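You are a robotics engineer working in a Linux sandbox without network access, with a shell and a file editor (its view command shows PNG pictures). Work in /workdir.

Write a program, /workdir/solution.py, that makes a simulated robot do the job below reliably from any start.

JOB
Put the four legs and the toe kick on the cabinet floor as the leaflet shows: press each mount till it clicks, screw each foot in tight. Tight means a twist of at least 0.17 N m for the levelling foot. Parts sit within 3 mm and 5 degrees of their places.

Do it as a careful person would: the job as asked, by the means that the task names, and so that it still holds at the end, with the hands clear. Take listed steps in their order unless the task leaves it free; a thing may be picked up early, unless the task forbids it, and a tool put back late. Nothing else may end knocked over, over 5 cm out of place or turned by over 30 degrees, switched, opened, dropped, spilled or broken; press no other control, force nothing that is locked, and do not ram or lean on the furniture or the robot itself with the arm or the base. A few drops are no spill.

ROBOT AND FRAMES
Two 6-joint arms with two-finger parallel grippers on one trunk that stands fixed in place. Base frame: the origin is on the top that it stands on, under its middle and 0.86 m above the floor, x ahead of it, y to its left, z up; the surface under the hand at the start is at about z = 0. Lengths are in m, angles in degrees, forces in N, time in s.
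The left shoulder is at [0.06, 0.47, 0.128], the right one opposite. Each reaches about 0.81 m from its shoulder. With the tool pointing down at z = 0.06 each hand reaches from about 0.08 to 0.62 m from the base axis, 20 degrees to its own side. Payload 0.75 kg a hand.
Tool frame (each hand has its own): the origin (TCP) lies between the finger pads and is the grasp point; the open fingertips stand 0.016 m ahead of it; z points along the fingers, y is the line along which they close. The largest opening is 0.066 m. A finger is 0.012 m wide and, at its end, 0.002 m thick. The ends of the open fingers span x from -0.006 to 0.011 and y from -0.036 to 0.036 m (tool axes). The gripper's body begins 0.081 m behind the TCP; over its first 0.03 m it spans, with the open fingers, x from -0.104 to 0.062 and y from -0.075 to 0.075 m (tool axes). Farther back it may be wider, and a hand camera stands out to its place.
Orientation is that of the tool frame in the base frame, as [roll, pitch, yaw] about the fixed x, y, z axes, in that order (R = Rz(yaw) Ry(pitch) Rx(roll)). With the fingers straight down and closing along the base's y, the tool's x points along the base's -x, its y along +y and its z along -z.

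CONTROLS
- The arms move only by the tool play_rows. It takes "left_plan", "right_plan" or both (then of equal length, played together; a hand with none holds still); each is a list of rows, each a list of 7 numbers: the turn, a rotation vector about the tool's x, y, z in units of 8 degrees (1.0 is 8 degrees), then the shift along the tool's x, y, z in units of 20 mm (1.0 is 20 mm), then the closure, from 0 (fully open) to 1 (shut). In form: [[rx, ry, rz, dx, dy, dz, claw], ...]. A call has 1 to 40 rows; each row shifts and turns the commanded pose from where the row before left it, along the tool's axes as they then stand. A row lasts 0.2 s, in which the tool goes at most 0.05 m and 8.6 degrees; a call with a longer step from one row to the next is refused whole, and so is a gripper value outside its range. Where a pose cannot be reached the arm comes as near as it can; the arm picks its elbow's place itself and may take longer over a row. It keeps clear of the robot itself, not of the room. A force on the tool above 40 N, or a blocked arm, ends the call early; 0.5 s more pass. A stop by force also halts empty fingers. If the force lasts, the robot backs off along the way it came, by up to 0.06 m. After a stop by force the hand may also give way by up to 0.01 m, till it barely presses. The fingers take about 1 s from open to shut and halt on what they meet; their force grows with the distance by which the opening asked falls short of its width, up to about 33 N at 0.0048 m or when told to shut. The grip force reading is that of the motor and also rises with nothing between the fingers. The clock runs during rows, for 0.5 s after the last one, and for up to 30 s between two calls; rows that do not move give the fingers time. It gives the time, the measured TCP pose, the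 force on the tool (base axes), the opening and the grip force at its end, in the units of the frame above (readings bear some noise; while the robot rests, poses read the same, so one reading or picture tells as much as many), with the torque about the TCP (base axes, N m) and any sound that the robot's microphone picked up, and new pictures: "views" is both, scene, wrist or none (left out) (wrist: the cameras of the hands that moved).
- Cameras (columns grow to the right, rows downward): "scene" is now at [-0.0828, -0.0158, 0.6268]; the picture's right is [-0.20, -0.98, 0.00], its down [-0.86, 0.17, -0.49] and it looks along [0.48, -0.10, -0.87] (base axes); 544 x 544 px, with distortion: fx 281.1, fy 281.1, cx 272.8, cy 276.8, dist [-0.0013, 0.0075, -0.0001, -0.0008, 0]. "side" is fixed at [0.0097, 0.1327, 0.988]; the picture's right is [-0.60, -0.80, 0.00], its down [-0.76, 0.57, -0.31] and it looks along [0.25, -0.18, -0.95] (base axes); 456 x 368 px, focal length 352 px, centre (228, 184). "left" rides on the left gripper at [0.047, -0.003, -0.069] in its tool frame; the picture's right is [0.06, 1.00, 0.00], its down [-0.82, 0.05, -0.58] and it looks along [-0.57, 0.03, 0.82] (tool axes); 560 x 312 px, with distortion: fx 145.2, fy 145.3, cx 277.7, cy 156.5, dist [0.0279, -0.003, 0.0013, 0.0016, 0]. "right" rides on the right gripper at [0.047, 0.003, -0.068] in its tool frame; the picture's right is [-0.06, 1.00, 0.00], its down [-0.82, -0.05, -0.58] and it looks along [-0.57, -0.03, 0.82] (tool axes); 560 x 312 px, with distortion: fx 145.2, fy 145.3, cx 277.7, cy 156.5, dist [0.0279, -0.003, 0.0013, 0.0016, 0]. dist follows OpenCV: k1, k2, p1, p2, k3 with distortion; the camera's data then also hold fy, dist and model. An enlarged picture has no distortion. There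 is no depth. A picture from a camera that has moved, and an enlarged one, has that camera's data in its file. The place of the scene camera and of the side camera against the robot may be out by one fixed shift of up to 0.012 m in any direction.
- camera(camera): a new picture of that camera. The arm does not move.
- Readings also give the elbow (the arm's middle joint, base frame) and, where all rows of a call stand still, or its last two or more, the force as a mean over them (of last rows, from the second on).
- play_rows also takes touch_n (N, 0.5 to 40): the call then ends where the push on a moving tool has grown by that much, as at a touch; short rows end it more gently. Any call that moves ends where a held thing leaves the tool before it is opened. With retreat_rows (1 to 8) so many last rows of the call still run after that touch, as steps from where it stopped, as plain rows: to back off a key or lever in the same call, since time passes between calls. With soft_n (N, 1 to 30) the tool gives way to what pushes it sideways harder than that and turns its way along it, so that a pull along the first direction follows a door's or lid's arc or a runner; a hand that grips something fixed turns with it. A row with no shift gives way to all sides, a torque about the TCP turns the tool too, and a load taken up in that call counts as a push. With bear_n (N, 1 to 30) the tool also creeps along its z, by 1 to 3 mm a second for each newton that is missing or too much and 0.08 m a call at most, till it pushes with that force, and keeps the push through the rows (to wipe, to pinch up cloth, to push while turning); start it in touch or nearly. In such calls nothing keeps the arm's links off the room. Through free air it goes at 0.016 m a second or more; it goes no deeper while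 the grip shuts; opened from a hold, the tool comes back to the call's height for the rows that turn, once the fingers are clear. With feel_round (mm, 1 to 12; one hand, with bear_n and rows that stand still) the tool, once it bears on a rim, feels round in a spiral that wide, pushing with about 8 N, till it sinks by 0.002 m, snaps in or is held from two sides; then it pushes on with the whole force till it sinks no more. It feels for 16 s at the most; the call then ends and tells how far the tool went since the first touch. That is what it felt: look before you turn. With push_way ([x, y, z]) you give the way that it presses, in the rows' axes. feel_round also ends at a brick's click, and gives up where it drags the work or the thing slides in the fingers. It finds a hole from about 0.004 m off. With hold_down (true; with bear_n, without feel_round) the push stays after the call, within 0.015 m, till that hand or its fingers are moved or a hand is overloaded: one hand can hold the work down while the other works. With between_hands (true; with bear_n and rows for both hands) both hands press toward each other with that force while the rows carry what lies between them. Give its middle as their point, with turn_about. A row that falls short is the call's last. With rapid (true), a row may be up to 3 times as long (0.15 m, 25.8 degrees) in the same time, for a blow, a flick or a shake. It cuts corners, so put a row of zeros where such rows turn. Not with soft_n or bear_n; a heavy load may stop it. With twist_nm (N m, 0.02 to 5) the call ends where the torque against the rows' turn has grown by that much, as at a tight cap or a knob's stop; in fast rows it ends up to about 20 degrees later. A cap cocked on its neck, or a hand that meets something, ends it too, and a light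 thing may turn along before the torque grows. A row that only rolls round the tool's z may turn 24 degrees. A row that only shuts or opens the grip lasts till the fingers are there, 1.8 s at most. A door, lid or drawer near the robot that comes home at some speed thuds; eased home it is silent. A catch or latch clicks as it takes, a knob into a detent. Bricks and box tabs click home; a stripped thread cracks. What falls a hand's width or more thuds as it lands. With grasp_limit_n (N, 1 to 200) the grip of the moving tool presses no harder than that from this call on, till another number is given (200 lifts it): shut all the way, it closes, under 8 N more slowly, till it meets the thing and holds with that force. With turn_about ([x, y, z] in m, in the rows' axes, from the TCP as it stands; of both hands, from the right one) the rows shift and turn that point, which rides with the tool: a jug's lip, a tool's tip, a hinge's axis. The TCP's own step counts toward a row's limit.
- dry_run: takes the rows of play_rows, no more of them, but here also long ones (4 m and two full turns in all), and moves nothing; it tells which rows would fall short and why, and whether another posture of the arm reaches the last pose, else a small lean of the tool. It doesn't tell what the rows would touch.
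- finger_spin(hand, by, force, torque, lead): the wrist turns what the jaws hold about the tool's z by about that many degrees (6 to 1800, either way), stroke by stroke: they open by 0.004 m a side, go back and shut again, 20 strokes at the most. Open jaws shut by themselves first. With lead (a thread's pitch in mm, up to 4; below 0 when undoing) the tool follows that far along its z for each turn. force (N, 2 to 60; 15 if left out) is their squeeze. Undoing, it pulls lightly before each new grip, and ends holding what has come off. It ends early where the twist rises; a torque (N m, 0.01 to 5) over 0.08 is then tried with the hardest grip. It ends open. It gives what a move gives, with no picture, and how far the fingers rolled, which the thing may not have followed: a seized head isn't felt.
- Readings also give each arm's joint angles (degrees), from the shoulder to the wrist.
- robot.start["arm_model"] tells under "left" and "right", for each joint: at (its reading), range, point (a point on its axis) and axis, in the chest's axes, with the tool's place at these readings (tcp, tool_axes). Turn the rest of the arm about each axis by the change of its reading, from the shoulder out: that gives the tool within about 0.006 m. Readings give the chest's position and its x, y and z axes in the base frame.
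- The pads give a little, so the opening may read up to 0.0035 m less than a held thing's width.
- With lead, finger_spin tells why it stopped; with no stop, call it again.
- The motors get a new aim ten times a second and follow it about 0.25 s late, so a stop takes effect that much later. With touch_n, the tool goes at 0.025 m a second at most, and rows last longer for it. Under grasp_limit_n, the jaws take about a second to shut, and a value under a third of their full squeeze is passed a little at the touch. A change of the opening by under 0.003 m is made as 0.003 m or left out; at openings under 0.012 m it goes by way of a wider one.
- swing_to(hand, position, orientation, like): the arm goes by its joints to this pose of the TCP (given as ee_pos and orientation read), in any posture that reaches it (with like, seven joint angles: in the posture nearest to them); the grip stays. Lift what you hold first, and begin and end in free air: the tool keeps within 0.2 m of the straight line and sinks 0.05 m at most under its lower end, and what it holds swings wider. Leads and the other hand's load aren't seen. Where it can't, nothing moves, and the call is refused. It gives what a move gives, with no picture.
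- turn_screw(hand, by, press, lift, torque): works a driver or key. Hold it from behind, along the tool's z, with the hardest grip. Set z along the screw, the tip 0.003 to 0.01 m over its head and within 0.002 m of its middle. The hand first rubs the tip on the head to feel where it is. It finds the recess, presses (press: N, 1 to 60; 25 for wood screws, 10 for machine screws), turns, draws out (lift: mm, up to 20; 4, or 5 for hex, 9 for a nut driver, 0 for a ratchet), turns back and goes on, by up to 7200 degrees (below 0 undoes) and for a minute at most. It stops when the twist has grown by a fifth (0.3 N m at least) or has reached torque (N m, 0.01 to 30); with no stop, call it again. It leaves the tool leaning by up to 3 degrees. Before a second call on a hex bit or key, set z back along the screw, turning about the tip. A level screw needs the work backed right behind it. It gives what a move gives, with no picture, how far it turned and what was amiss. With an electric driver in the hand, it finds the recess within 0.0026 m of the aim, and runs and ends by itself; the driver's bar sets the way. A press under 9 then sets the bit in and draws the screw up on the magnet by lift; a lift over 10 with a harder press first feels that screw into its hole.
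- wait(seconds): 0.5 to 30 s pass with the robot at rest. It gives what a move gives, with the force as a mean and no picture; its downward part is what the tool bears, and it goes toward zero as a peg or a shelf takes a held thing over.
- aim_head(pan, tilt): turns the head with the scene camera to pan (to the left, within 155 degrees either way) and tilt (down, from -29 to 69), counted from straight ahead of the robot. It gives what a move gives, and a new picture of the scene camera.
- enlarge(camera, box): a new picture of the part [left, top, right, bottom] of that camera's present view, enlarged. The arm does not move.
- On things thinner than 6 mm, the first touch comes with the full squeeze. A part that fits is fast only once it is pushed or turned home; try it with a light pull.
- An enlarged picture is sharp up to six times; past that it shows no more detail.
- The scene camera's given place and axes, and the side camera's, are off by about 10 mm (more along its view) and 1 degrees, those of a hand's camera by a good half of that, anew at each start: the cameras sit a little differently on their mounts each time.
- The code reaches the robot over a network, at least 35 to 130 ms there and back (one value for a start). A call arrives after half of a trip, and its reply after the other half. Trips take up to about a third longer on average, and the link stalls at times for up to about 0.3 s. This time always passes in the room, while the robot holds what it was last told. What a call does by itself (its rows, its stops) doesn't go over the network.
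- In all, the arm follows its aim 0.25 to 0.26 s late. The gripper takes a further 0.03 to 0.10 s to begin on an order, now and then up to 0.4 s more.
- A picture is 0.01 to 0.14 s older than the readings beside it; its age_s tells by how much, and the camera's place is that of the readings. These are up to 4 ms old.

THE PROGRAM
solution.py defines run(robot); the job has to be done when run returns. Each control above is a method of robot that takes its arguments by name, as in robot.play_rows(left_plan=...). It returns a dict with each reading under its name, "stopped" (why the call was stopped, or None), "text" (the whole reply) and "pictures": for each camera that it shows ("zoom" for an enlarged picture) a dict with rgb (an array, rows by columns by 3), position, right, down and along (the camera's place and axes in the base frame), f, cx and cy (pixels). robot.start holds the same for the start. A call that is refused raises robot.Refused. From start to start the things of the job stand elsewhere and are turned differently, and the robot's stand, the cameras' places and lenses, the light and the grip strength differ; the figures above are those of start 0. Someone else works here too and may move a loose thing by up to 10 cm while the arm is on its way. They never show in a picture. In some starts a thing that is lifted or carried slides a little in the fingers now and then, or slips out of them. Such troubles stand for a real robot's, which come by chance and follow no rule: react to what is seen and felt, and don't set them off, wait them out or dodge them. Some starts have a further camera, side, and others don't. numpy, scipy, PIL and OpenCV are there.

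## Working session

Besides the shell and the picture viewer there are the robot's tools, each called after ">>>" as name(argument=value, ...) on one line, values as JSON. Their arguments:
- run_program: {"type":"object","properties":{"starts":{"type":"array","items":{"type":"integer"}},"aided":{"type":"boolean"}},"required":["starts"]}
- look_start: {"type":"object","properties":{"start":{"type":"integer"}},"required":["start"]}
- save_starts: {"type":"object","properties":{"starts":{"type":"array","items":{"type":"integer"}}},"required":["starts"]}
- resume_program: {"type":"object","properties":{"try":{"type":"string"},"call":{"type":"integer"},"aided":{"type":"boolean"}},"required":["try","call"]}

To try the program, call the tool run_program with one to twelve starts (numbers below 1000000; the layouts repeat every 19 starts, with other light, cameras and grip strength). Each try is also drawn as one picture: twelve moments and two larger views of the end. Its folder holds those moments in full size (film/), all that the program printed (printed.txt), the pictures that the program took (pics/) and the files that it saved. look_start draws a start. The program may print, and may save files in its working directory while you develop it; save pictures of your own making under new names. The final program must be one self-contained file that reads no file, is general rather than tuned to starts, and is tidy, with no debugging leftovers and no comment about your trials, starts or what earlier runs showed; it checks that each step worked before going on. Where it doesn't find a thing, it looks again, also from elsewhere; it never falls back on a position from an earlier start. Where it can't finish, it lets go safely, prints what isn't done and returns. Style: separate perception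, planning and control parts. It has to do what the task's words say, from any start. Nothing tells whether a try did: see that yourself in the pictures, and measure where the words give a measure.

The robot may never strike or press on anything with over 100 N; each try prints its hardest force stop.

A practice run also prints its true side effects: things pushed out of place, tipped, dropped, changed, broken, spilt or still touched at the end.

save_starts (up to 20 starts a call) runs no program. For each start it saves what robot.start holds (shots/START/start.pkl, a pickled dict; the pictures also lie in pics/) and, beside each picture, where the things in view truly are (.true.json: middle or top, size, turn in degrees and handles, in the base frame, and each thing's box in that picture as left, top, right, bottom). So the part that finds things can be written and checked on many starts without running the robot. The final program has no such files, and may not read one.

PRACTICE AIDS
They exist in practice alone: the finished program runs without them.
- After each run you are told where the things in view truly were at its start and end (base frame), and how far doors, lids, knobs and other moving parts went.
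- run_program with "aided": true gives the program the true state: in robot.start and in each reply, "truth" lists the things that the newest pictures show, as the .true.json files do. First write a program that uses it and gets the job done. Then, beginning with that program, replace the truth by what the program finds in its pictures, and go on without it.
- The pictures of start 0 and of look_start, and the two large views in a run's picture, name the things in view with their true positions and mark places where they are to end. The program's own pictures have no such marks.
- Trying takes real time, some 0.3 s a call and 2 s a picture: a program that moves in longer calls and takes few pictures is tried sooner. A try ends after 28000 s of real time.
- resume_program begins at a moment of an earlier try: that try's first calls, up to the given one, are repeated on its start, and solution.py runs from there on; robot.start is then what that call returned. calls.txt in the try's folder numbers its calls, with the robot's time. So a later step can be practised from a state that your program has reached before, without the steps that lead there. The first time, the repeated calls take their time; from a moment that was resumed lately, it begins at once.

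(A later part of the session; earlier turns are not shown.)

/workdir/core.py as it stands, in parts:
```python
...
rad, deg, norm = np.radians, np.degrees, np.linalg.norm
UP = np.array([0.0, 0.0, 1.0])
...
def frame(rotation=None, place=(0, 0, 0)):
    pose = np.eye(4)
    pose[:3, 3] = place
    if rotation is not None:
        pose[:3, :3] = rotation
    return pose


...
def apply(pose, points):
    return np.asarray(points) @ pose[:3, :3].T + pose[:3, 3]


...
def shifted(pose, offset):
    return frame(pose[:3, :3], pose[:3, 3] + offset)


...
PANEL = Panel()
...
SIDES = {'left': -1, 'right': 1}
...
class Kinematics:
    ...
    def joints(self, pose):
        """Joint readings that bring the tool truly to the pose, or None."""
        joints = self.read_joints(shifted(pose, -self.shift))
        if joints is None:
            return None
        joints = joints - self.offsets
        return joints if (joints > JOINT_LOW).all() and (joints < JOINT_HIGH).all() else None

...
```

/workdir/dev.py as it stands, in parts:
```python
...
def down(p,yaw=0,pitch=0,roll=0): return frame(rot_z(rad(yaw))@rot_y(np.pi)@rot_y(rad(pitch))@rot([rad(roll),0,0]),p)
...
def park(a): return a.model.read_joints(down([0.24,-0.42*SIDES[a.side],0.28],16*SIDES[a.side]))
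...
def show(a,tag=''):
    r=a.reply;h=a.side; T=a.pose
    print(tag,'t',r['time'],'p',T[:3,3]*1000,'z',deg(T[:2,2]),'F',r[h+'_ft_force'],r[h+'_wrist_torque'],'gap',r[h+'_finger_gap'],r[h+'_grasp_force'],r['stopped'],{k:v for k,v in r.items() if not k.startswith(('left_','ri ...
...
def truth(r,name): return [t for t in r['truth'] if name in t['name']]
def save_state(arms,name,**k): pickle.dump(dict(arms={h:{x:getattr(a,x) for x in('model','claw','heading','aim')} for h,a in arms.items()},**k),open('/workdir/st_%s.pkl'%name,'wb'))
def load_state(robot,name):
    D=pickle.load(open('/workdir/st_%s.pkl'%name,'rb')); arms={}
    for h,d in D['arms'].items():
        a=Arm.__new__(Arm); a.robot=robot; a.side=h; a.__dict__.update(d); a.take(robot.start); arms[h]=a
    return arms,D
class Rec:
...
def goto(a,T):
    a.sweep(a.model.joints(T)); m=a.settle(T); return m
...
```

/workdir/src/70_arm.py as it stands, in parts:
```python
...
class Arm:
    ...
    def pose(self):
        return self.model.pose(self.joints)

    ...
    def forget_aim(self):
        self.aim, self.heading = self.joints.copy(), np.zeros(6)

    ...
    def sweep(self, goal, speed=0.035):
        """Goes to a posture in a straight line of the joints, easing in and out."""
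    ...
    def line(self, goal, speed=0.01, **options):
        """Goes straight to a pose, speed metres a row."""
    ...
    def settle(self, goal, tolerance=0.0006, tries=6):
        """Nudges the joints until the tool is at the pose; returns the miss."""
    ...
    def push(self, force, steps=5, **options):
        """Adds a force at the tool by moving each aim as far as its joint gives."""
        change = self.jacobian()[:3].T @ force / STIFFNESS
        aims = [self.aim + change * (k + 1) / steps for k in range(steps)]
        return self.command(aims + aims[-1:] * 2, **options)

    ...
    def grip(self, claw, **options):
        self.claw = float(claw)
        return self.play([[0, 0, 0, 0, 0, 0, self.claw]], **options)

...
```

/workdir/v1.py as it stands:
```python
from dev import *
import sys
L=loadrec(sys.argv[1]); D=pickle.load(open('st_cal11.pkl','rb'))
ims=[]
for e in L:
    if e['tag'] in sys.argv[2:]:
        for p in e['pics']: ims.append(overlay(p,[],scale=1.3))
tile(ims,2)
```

View /workdir/view/a.png

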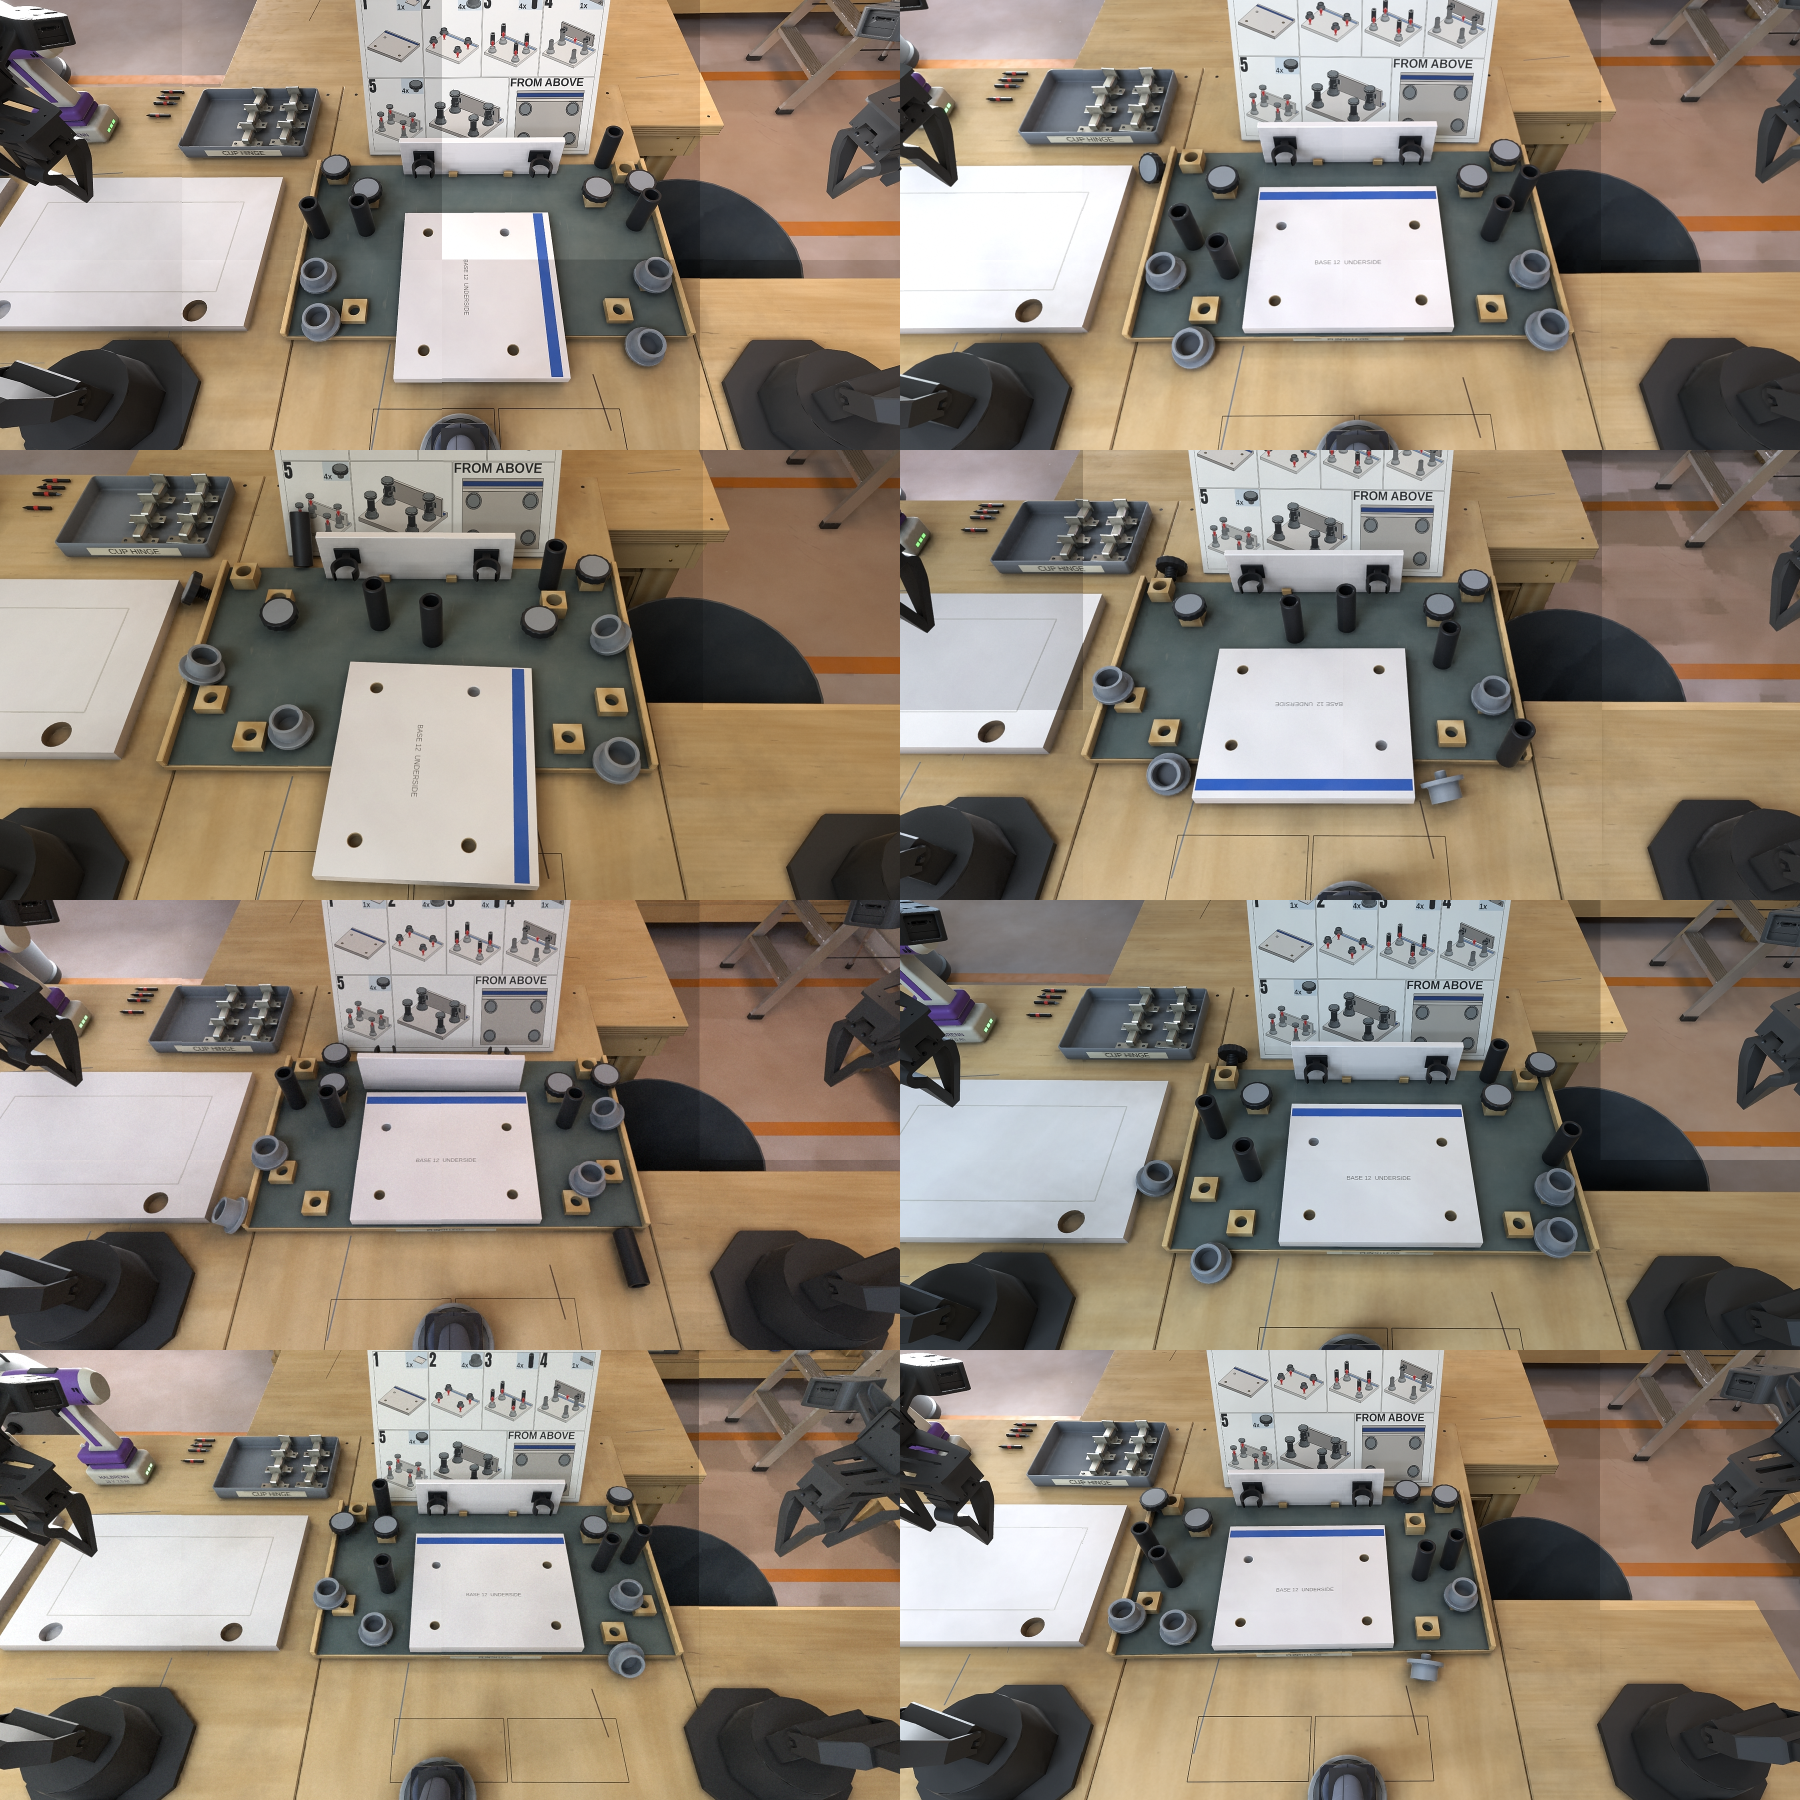

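```bash
cd /workdir && cat >> dev.py <<'E'
def dev_pick(a,G,rec=None,up=.09):
    goto(a,shifted(G,[0,0,up])); a.line(shifted(G,[0,0,.03])); a.settle(shifted(G,[0,0,.03]))
    if rec: rec(a,'hover')
    a.line(G,.006); a.settle(G,.001); a.grip(1)
    if rec: rec(a,'grip')
    a.line(shifted(G,[0,0,up]))
def dev_over(a,G,rec=None,up=.06):
    goto(a,shifted(G,[0,0,up])); a.line(shifted(G,[0,0,.004])); a.settle(shifted(G,[0,0,.004]))
    if rec: rec(a,'over')
E
cat > solution.py <<'E'
import sys; sys.path.insert(0,'/workdir')
from dev import *
def run(robot):
    A,D=load_state(robot,'cal11'); Tp=D['Tp']; rec=Rec(); sys.stdout=open('log.txt','w',buffering=1)
    def near(k,p): return [(t['centre'],t['tilt']) for t in truth(robot.camera(camera=a.side),k) if norm(np.array(t['centre'][:2])-p[:2])<.03]
    for h,m,t,k in (('right',[.203,-.137],[.364,-.138],0),('left',[.257,.318],[.297,.234],1)):
        a=A[h]; s=SIDES[h]; H=apply(Tp,PANEL.HOLES[k])
        dev_pick(a,down(m+[.053],50*s),rec); G=down(H+[0,0,.038],45*s); dev_over(a,G,rec)
        a.line(shifted(G,[0,0,-.012]),.003); show(a,'in'); a.push(-26*UP,6); show(a,'press'); a.push(26*UP); a.grip(0); a.line(shifted(G,[0,0,.09]),.02); print(near('mount',H)); rec(a,'mount')
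        dev_pick(a,down(t+[.086],(50 if s>0 else 10)*s),rec); G=down(np.r_[H[:2],.0605+.072],45*s); dev_over(a,G,rec,.04)
        a.line(shifted(G,[0,0,-.008]),.002); show(a,'in'); print(near('tube',H))
        a.grip(0); robot.wait(seconds=1); print('released',near('tube',H)); a.forget_aim(); a.settle(frame(G[:3,:3],a.pose[:3,3])); a.grip(1); show(a,'again')
        for i in range(8):
            a.push(-4*UP,3); show(a,'push'); print(near('tube',H))
        a.push(30*UP); a.grip(0); a.line(shifted(G,[0,0,.06]),.02); rec(a,'tube'); print(near('tube',H))
        for yaw,dx,dy,p in ((0,-.02,.1,0),(90,-.03,.09,0),(45,-.05,.1,20)):
            G=down([.462+dx,.06-dy*s,.15],yaw*s,p); q=a.model.joints(G)
            if q is not None: a.sweep(q); rec(a,'kick',([0,0,560,312],[140,40,420,196]))
        a.sweep(park(a))
    save_state(A,'k0',Tp=Tp)
E
```

```text
(no output)
```

>>> resume_program(try="009_start11", call=49, aided=true)

```text
start 11: the program ran to its end; ended at 319 s after 222 calls; force stops 0; side effects: none; picture: runs/018_start11/film.png
truly, at the start (base frame, m): cabinet floor panel middle [0.291, 0.06, 0.023], turned -90.0 degrees; leg tube middle [0.297, 0.234, 0.054], turned -9.0 degrees; leg tube middle [0.364, -0.138, 0.054], turned -1.0 degrees; leg tube middle [0.342, 0.32, 0.054], turned -77.0 degrees; leg tube middle [0.402, -0.204, 0.054], turned -52.0 degrees; toe kick middle [0.462, 0.06, 0.054], turned -90.0 degrees; leg mount middle [0.171, 0.257, 0.034], turned -13.0 degrees; levelling foot middle [0.419, 0.257, 0.032], turned -90.0 degrees; leg mount middle [0.203, -0.137, 0.035], turned -90.0 degrees; levelling foot middle [0.419, -0.137, 0.032], turned -90.0 degrees; leg mount middle [0.257, 0.318, 0.035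], turned -90.0 degrees; levelling foot middle [0.473, 0.318, 0.032], turned -90.0 degrees; leg mount middle [0.191, -0.257, 0.024], turned -153.0 degrees; levelling foot middle [0.473, -0.198, 0.032], turned -90.0 degrees; plinth legs kit board middle [0.335, 0.06, 0.018], turned -90.0 degrees; plinth legs leaflet middle [0.621, 0.054, 0.133], turned -90.0 degrees
truly, at the end (base frame, m): cabinet floor panel middle [0.29, 0.059, 0.023], turned -90.0 degrees; leg tube middle [0.335, 0.142, 0.091], turned -47.0 degrees; leg tube middle [0.333, -0.042, 0.079], turned -7.0 degrees; leg tube middle [0.342, 0.32, 0.054], turned -77.0 degrees; leg tube middle [0.402, -0.204, 0.054], turned -52.0 degrees; toe kick middle [0.462, 0.06, 0.054], turned -90.0 degrees; leg mount middle [0.171, 0.257, 0.034], turned -13.0 degrees; levelling foot middle [0.419, 0.257, 0.032], turned -90.0 degrees; leg mount middle [0.334, -0.042, 0.041], turned -96.0 degrees; levelling foot middle [0.419, -0.137, 0.032], turned -90.0 degrees; leg mount middle [0.336, 0.158, 0.041], turned -83.0 degrees; levelling foot middle [0.473, 0.318, 0.032], turned -90.0 degrees; leg mount middle [0.191, -0.259, 0.024], turned -152.0 degrees; levelling foot middle [0.473, -0.198, 0.032], turned -90.0 degrees; bored cabinet door middle [0.325, 0.65, 0.01], turned -90.0 degrees; cup hinge middle [0.57, 0.435, 0.022], turned -94.0 degrees
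```

```bash
cd /workdir; cat runs/018_start11/log.txt | cut -c1-110 | paste - - | cut -c1-170; python v1.py 018_start11 kick; tail -1 runs/018_start11/calls.txt
```

```text
in t 115.8 p [335.41 -40.28  66.73] z [0.01 0.34] F [-2.5, -2.4, 11.2] [-0.19, 0.15, -0.06] gap 0.0385 33.2 No	press t 118.0 p [335.1  -40.77  57.85] z [ 0.03 -0.22] F [-
[([0.336, -0.04, 0.041], 0)]	in t 165.6 p [336.27 -39.99 127.2 ] z [0.18 0.2 ] F [5.5, 7.8, 10.6] [-0.18, 0.18, 0.11] gap 0.0288 32.7 None 
[([0.336, -0.04, 0.095], 0)]	released [([0.336, -0.04, 0.095], 0)]
again t 170.1 p [335.07 -40.9  123.1 ] z [-0.08 -0.23] F [5.6, 7.5, 9.0] [-0.27, 0.09, 0.02] gap 0.0288 33.1 N	push t 171.7 p [335.07 -40.9  123.1 ] z [-0.01 -0.16] F [-2
[([0.336, -0.04, 0.095], 1)]	push t 173.5 p [335.07 -41.   122.6 ] z [-0.01 -0.16] F [-2.3, -5.4, 7.6] [0.15, -0.2, 0.06] gap 0.0288 33.0 N
[([0.336, -0.04, 0.094], 1)]	push t 175.2 p [334.96 -41.3  121.6 ] z [-0.02 -0.16] F [-0.7, -0.4, 11.7] [0.09, -0.22, -0.12] gap 0.0288 33.
[([0.336, -0.04, 0.094], 1)]	push t 177.0 p [334.86 -41.   120.  ] z [-0.15 -0.31] F [4.5, 6.2, 18.8] [-0.11, 0.03, 0.04] gap 0.0288 33.3 N
[([0.336, -0.04, 0.092], 0)]	push t 178.7 p [334.96 -41.41 116.8 ] z [-0.35 -0.53] F [2.7, 2.9, 16.8] [-0.04, -0.06, 0.01] gap 0.0288 33.3 
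[([0.336, -0.04, 0.089], 0)]	push t 180.5 p [334.66 -41.31 113.4 ] z [-0.42 -0.74] F [4.9, 7.2, 18.9] [0.04, 0.05, 0.08] gap 0.0288 32.4 No
[([0.336, -0.04, 0.086], 0)]	push t 182.2 p [334.05 -41.72 109.29] z [-0.83 -1.04] F [1.2, 1.8, 18.5] [0.19, -0.29, 0.0] gap 0.0288 32.6 No
[([0.335, -0.041, 0.081], 1)]	push t 183.9 p [333.95 -41.93 106.39] z [-1.03 -1.26] F [6.5, 9.6, 21.9] [0.02, -0.02, 0.04] gap 0.0288 33.1 N
[([0.335, -0.041, 0.078], 2)]	[([0.333, -0.042, 0.079], 2)]
in t 230.7 p [335.93 159.12  59.47] z [ 0.16 -0.14] F [1.4, -2.6, 4.2] [0.11, 0.15, -0.03] gap 0.0385 32.5 Non	press t 232.9 p [336.04 159.22  57.88] z [ 0.24 -0.21] F [3
[([0.336, 0.159, 0.041], 0)]	in t 278.5 p [336.84 163.1  130.45] z [0.3  0.13] F [2.0, -2.8, 11.0] [0.29, 0.14, 0.14] gap 0.0285 32.9 None 
[([0.337, 0.163, 0.1], 0)]	released [([0.334, 0.145, 0.091], 24)]
again t 284.5 p [335.63 162.2  130.15] z [0.23 0.06] F [0.8, -1.4, 0.0] [0.05, 0.15, 0.05] gap 0.0 25.2 None 	push t 286.1 p [334.74 164.19 122.49] z [-0.06  0.77] F [-0.
[([0.334, 0.145, 0.091], 24)]	push t 287.8 p [334.56 164.88 119.45] z [-0.41  1.12] F [1.4, 0.3, 3.0] [0.0, -0.02, 0.07] gap 0.0 25.1 None 
[([0.334, 0.145, 0.091], 24)]	push t 289.6 p [333.26 165.98 115.7 ] z [-0.76  1.48] F [0.7, -0.9, 3.7] [0.07, 0.05, 0.06] gap 0.0 24.6 None 
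[([0.334, 0.145, 0.091], 24)]	push t 291.3 p [332.07 167.67 110.1 ] z [-1.54  2.4 ] F [-2.1, 3.3, 2.4] [-0.1, -0.07, -0.07] gap 0.0 25.1 Non
[([0.334, 0.145, 0.091], 24)]	push t 293.1 p [330.88 167.57 108.8 ] z [-1.75  2.32] F [0.2, -0.1, 5.4] [0.08, 0.01, -0.01] gap 0.0 25.0 None
[([0.334, 0.144, 0.091], 25)]	push t 294.8 p [330.68 168.47 106.17] z [-1.89  2.61] F [-0.5, 0.7, 6.3] [-0.1, 0.06, -0.07] gap 0.0 25.1 None
[([0.334, 0.144, 0.091], 26)]	push t 296.5 p [330.49 169.17 103.44] z [-2.17  2.89] F [0.8, 1.4, 6.7] [-0.19, 0.09, -0.06] gap 0.0 24.6 None
[([0.334, 0.144, 0.091], 27)]	push t 298.3 p [328.81 170.16  96.26] z [-2.94  3.53] F [-0.1, -0.7, 3.3] [0.09, 0.02, 0.03] gap 0.0 24.9 None
[([0.335, 0.142, 0.091], 29)]	[([0.335, 0.142, 0.091], 29)]
271 319.4 s play_rows
```

View /workdir/view/a.png

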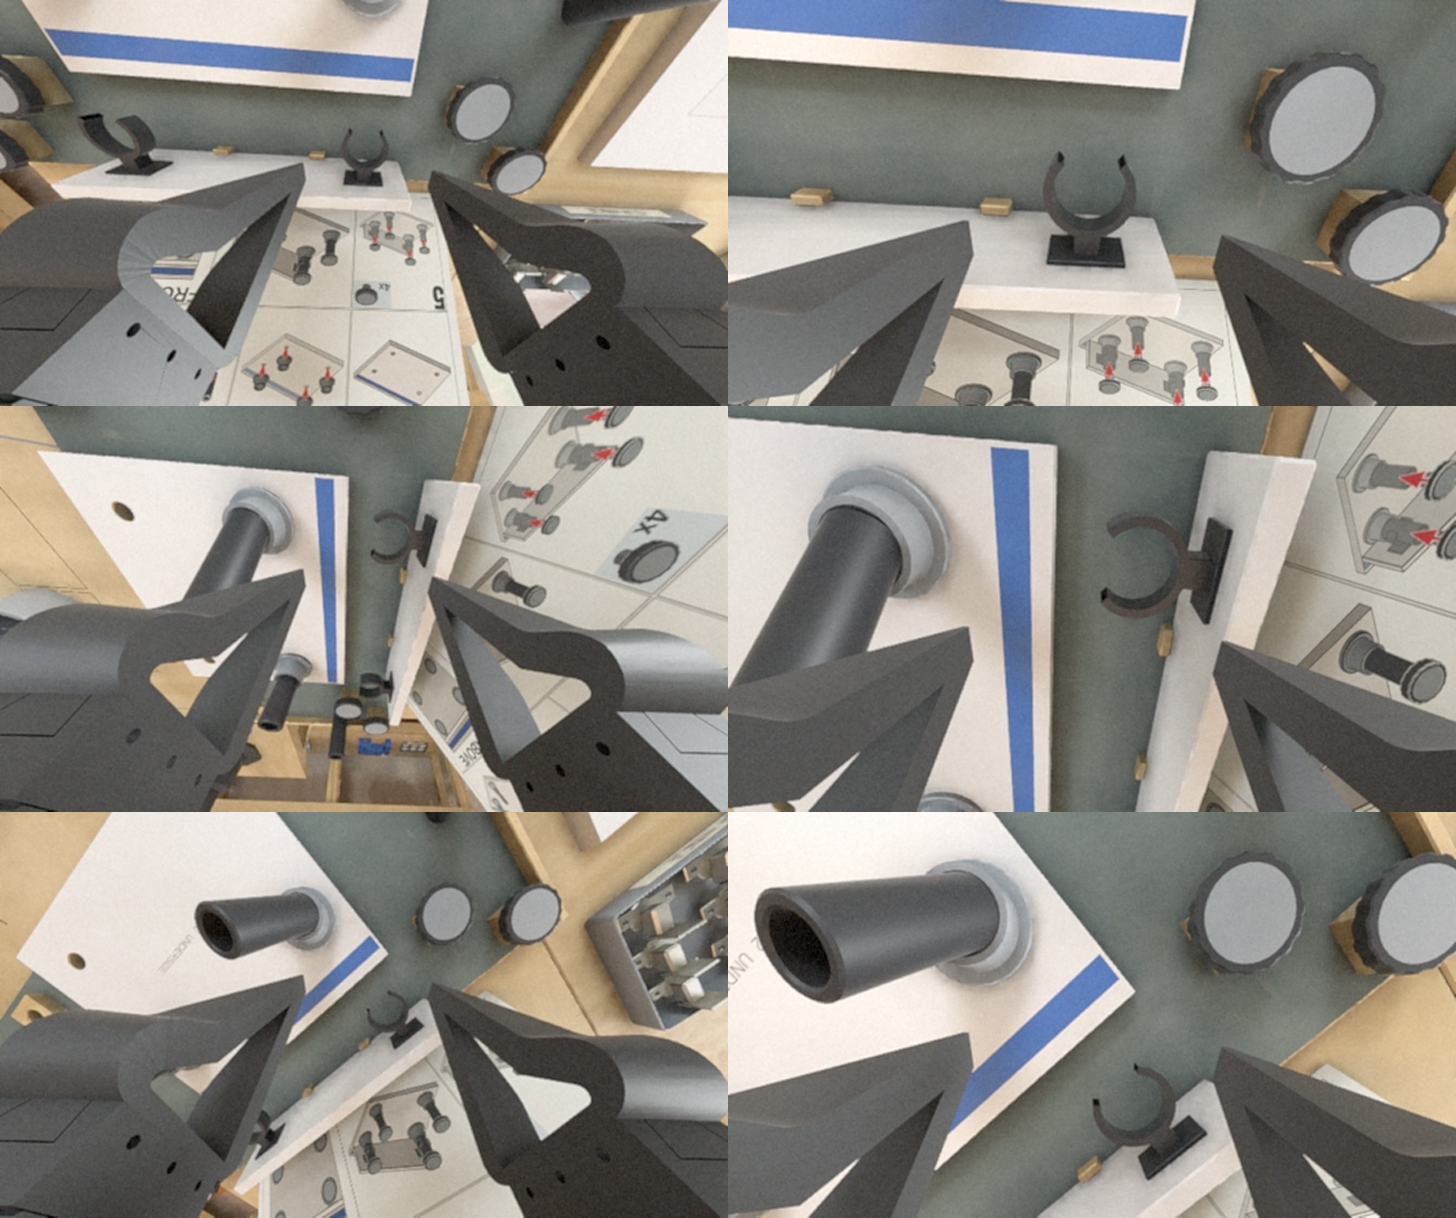

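```bash
cd /workdir; ls; ls runs; wc -l src/*.py dev.py
```

```text
__pycache__
build.py
cal1.py
cal1.txt
cal2.py
cal3.py
cal4.py
cal_0.pkl
cal_11.pkl
cal_4.pkl
core.py
dev.py
lib.py
look1.py
look2.py
lst.py
mont.py
pics
runs
servo.pkl
shots
solution.py
src
srv.py
srv2.py
srv3.py
st_cal11.pkl
st_f1.pkl
st_f2.pkl
st_k0.pkl
st_m1.pkl
st_m2.pkl
st_t1.pkl
start0
survey.py
v1.py
v2.py
v3.py
view
vis.py
002_start1
003_start0
004_start0
005_start0
005_start11
005_start4
006_start10
006_start13
006_start9
007_start0
007_start1
007_start2
007_start3
007_start4
007_start5
007_start6
007_start7
007_start8
008_start11
008_start12
008_start14
008_start15
008_start16
008_start17
008_start18
009_start11
010_start11
011_start11
012_start11
013_start11
014_start11
015_start11
016_start11
017_start11
018_start11
  100 src/10_geometry.py
  148 src/20_shapes.py
   75 src/30_kinematics.py
  116 src/40_edges.py
  145 src/70_arm.py
   76 dev.py
  660 total
```

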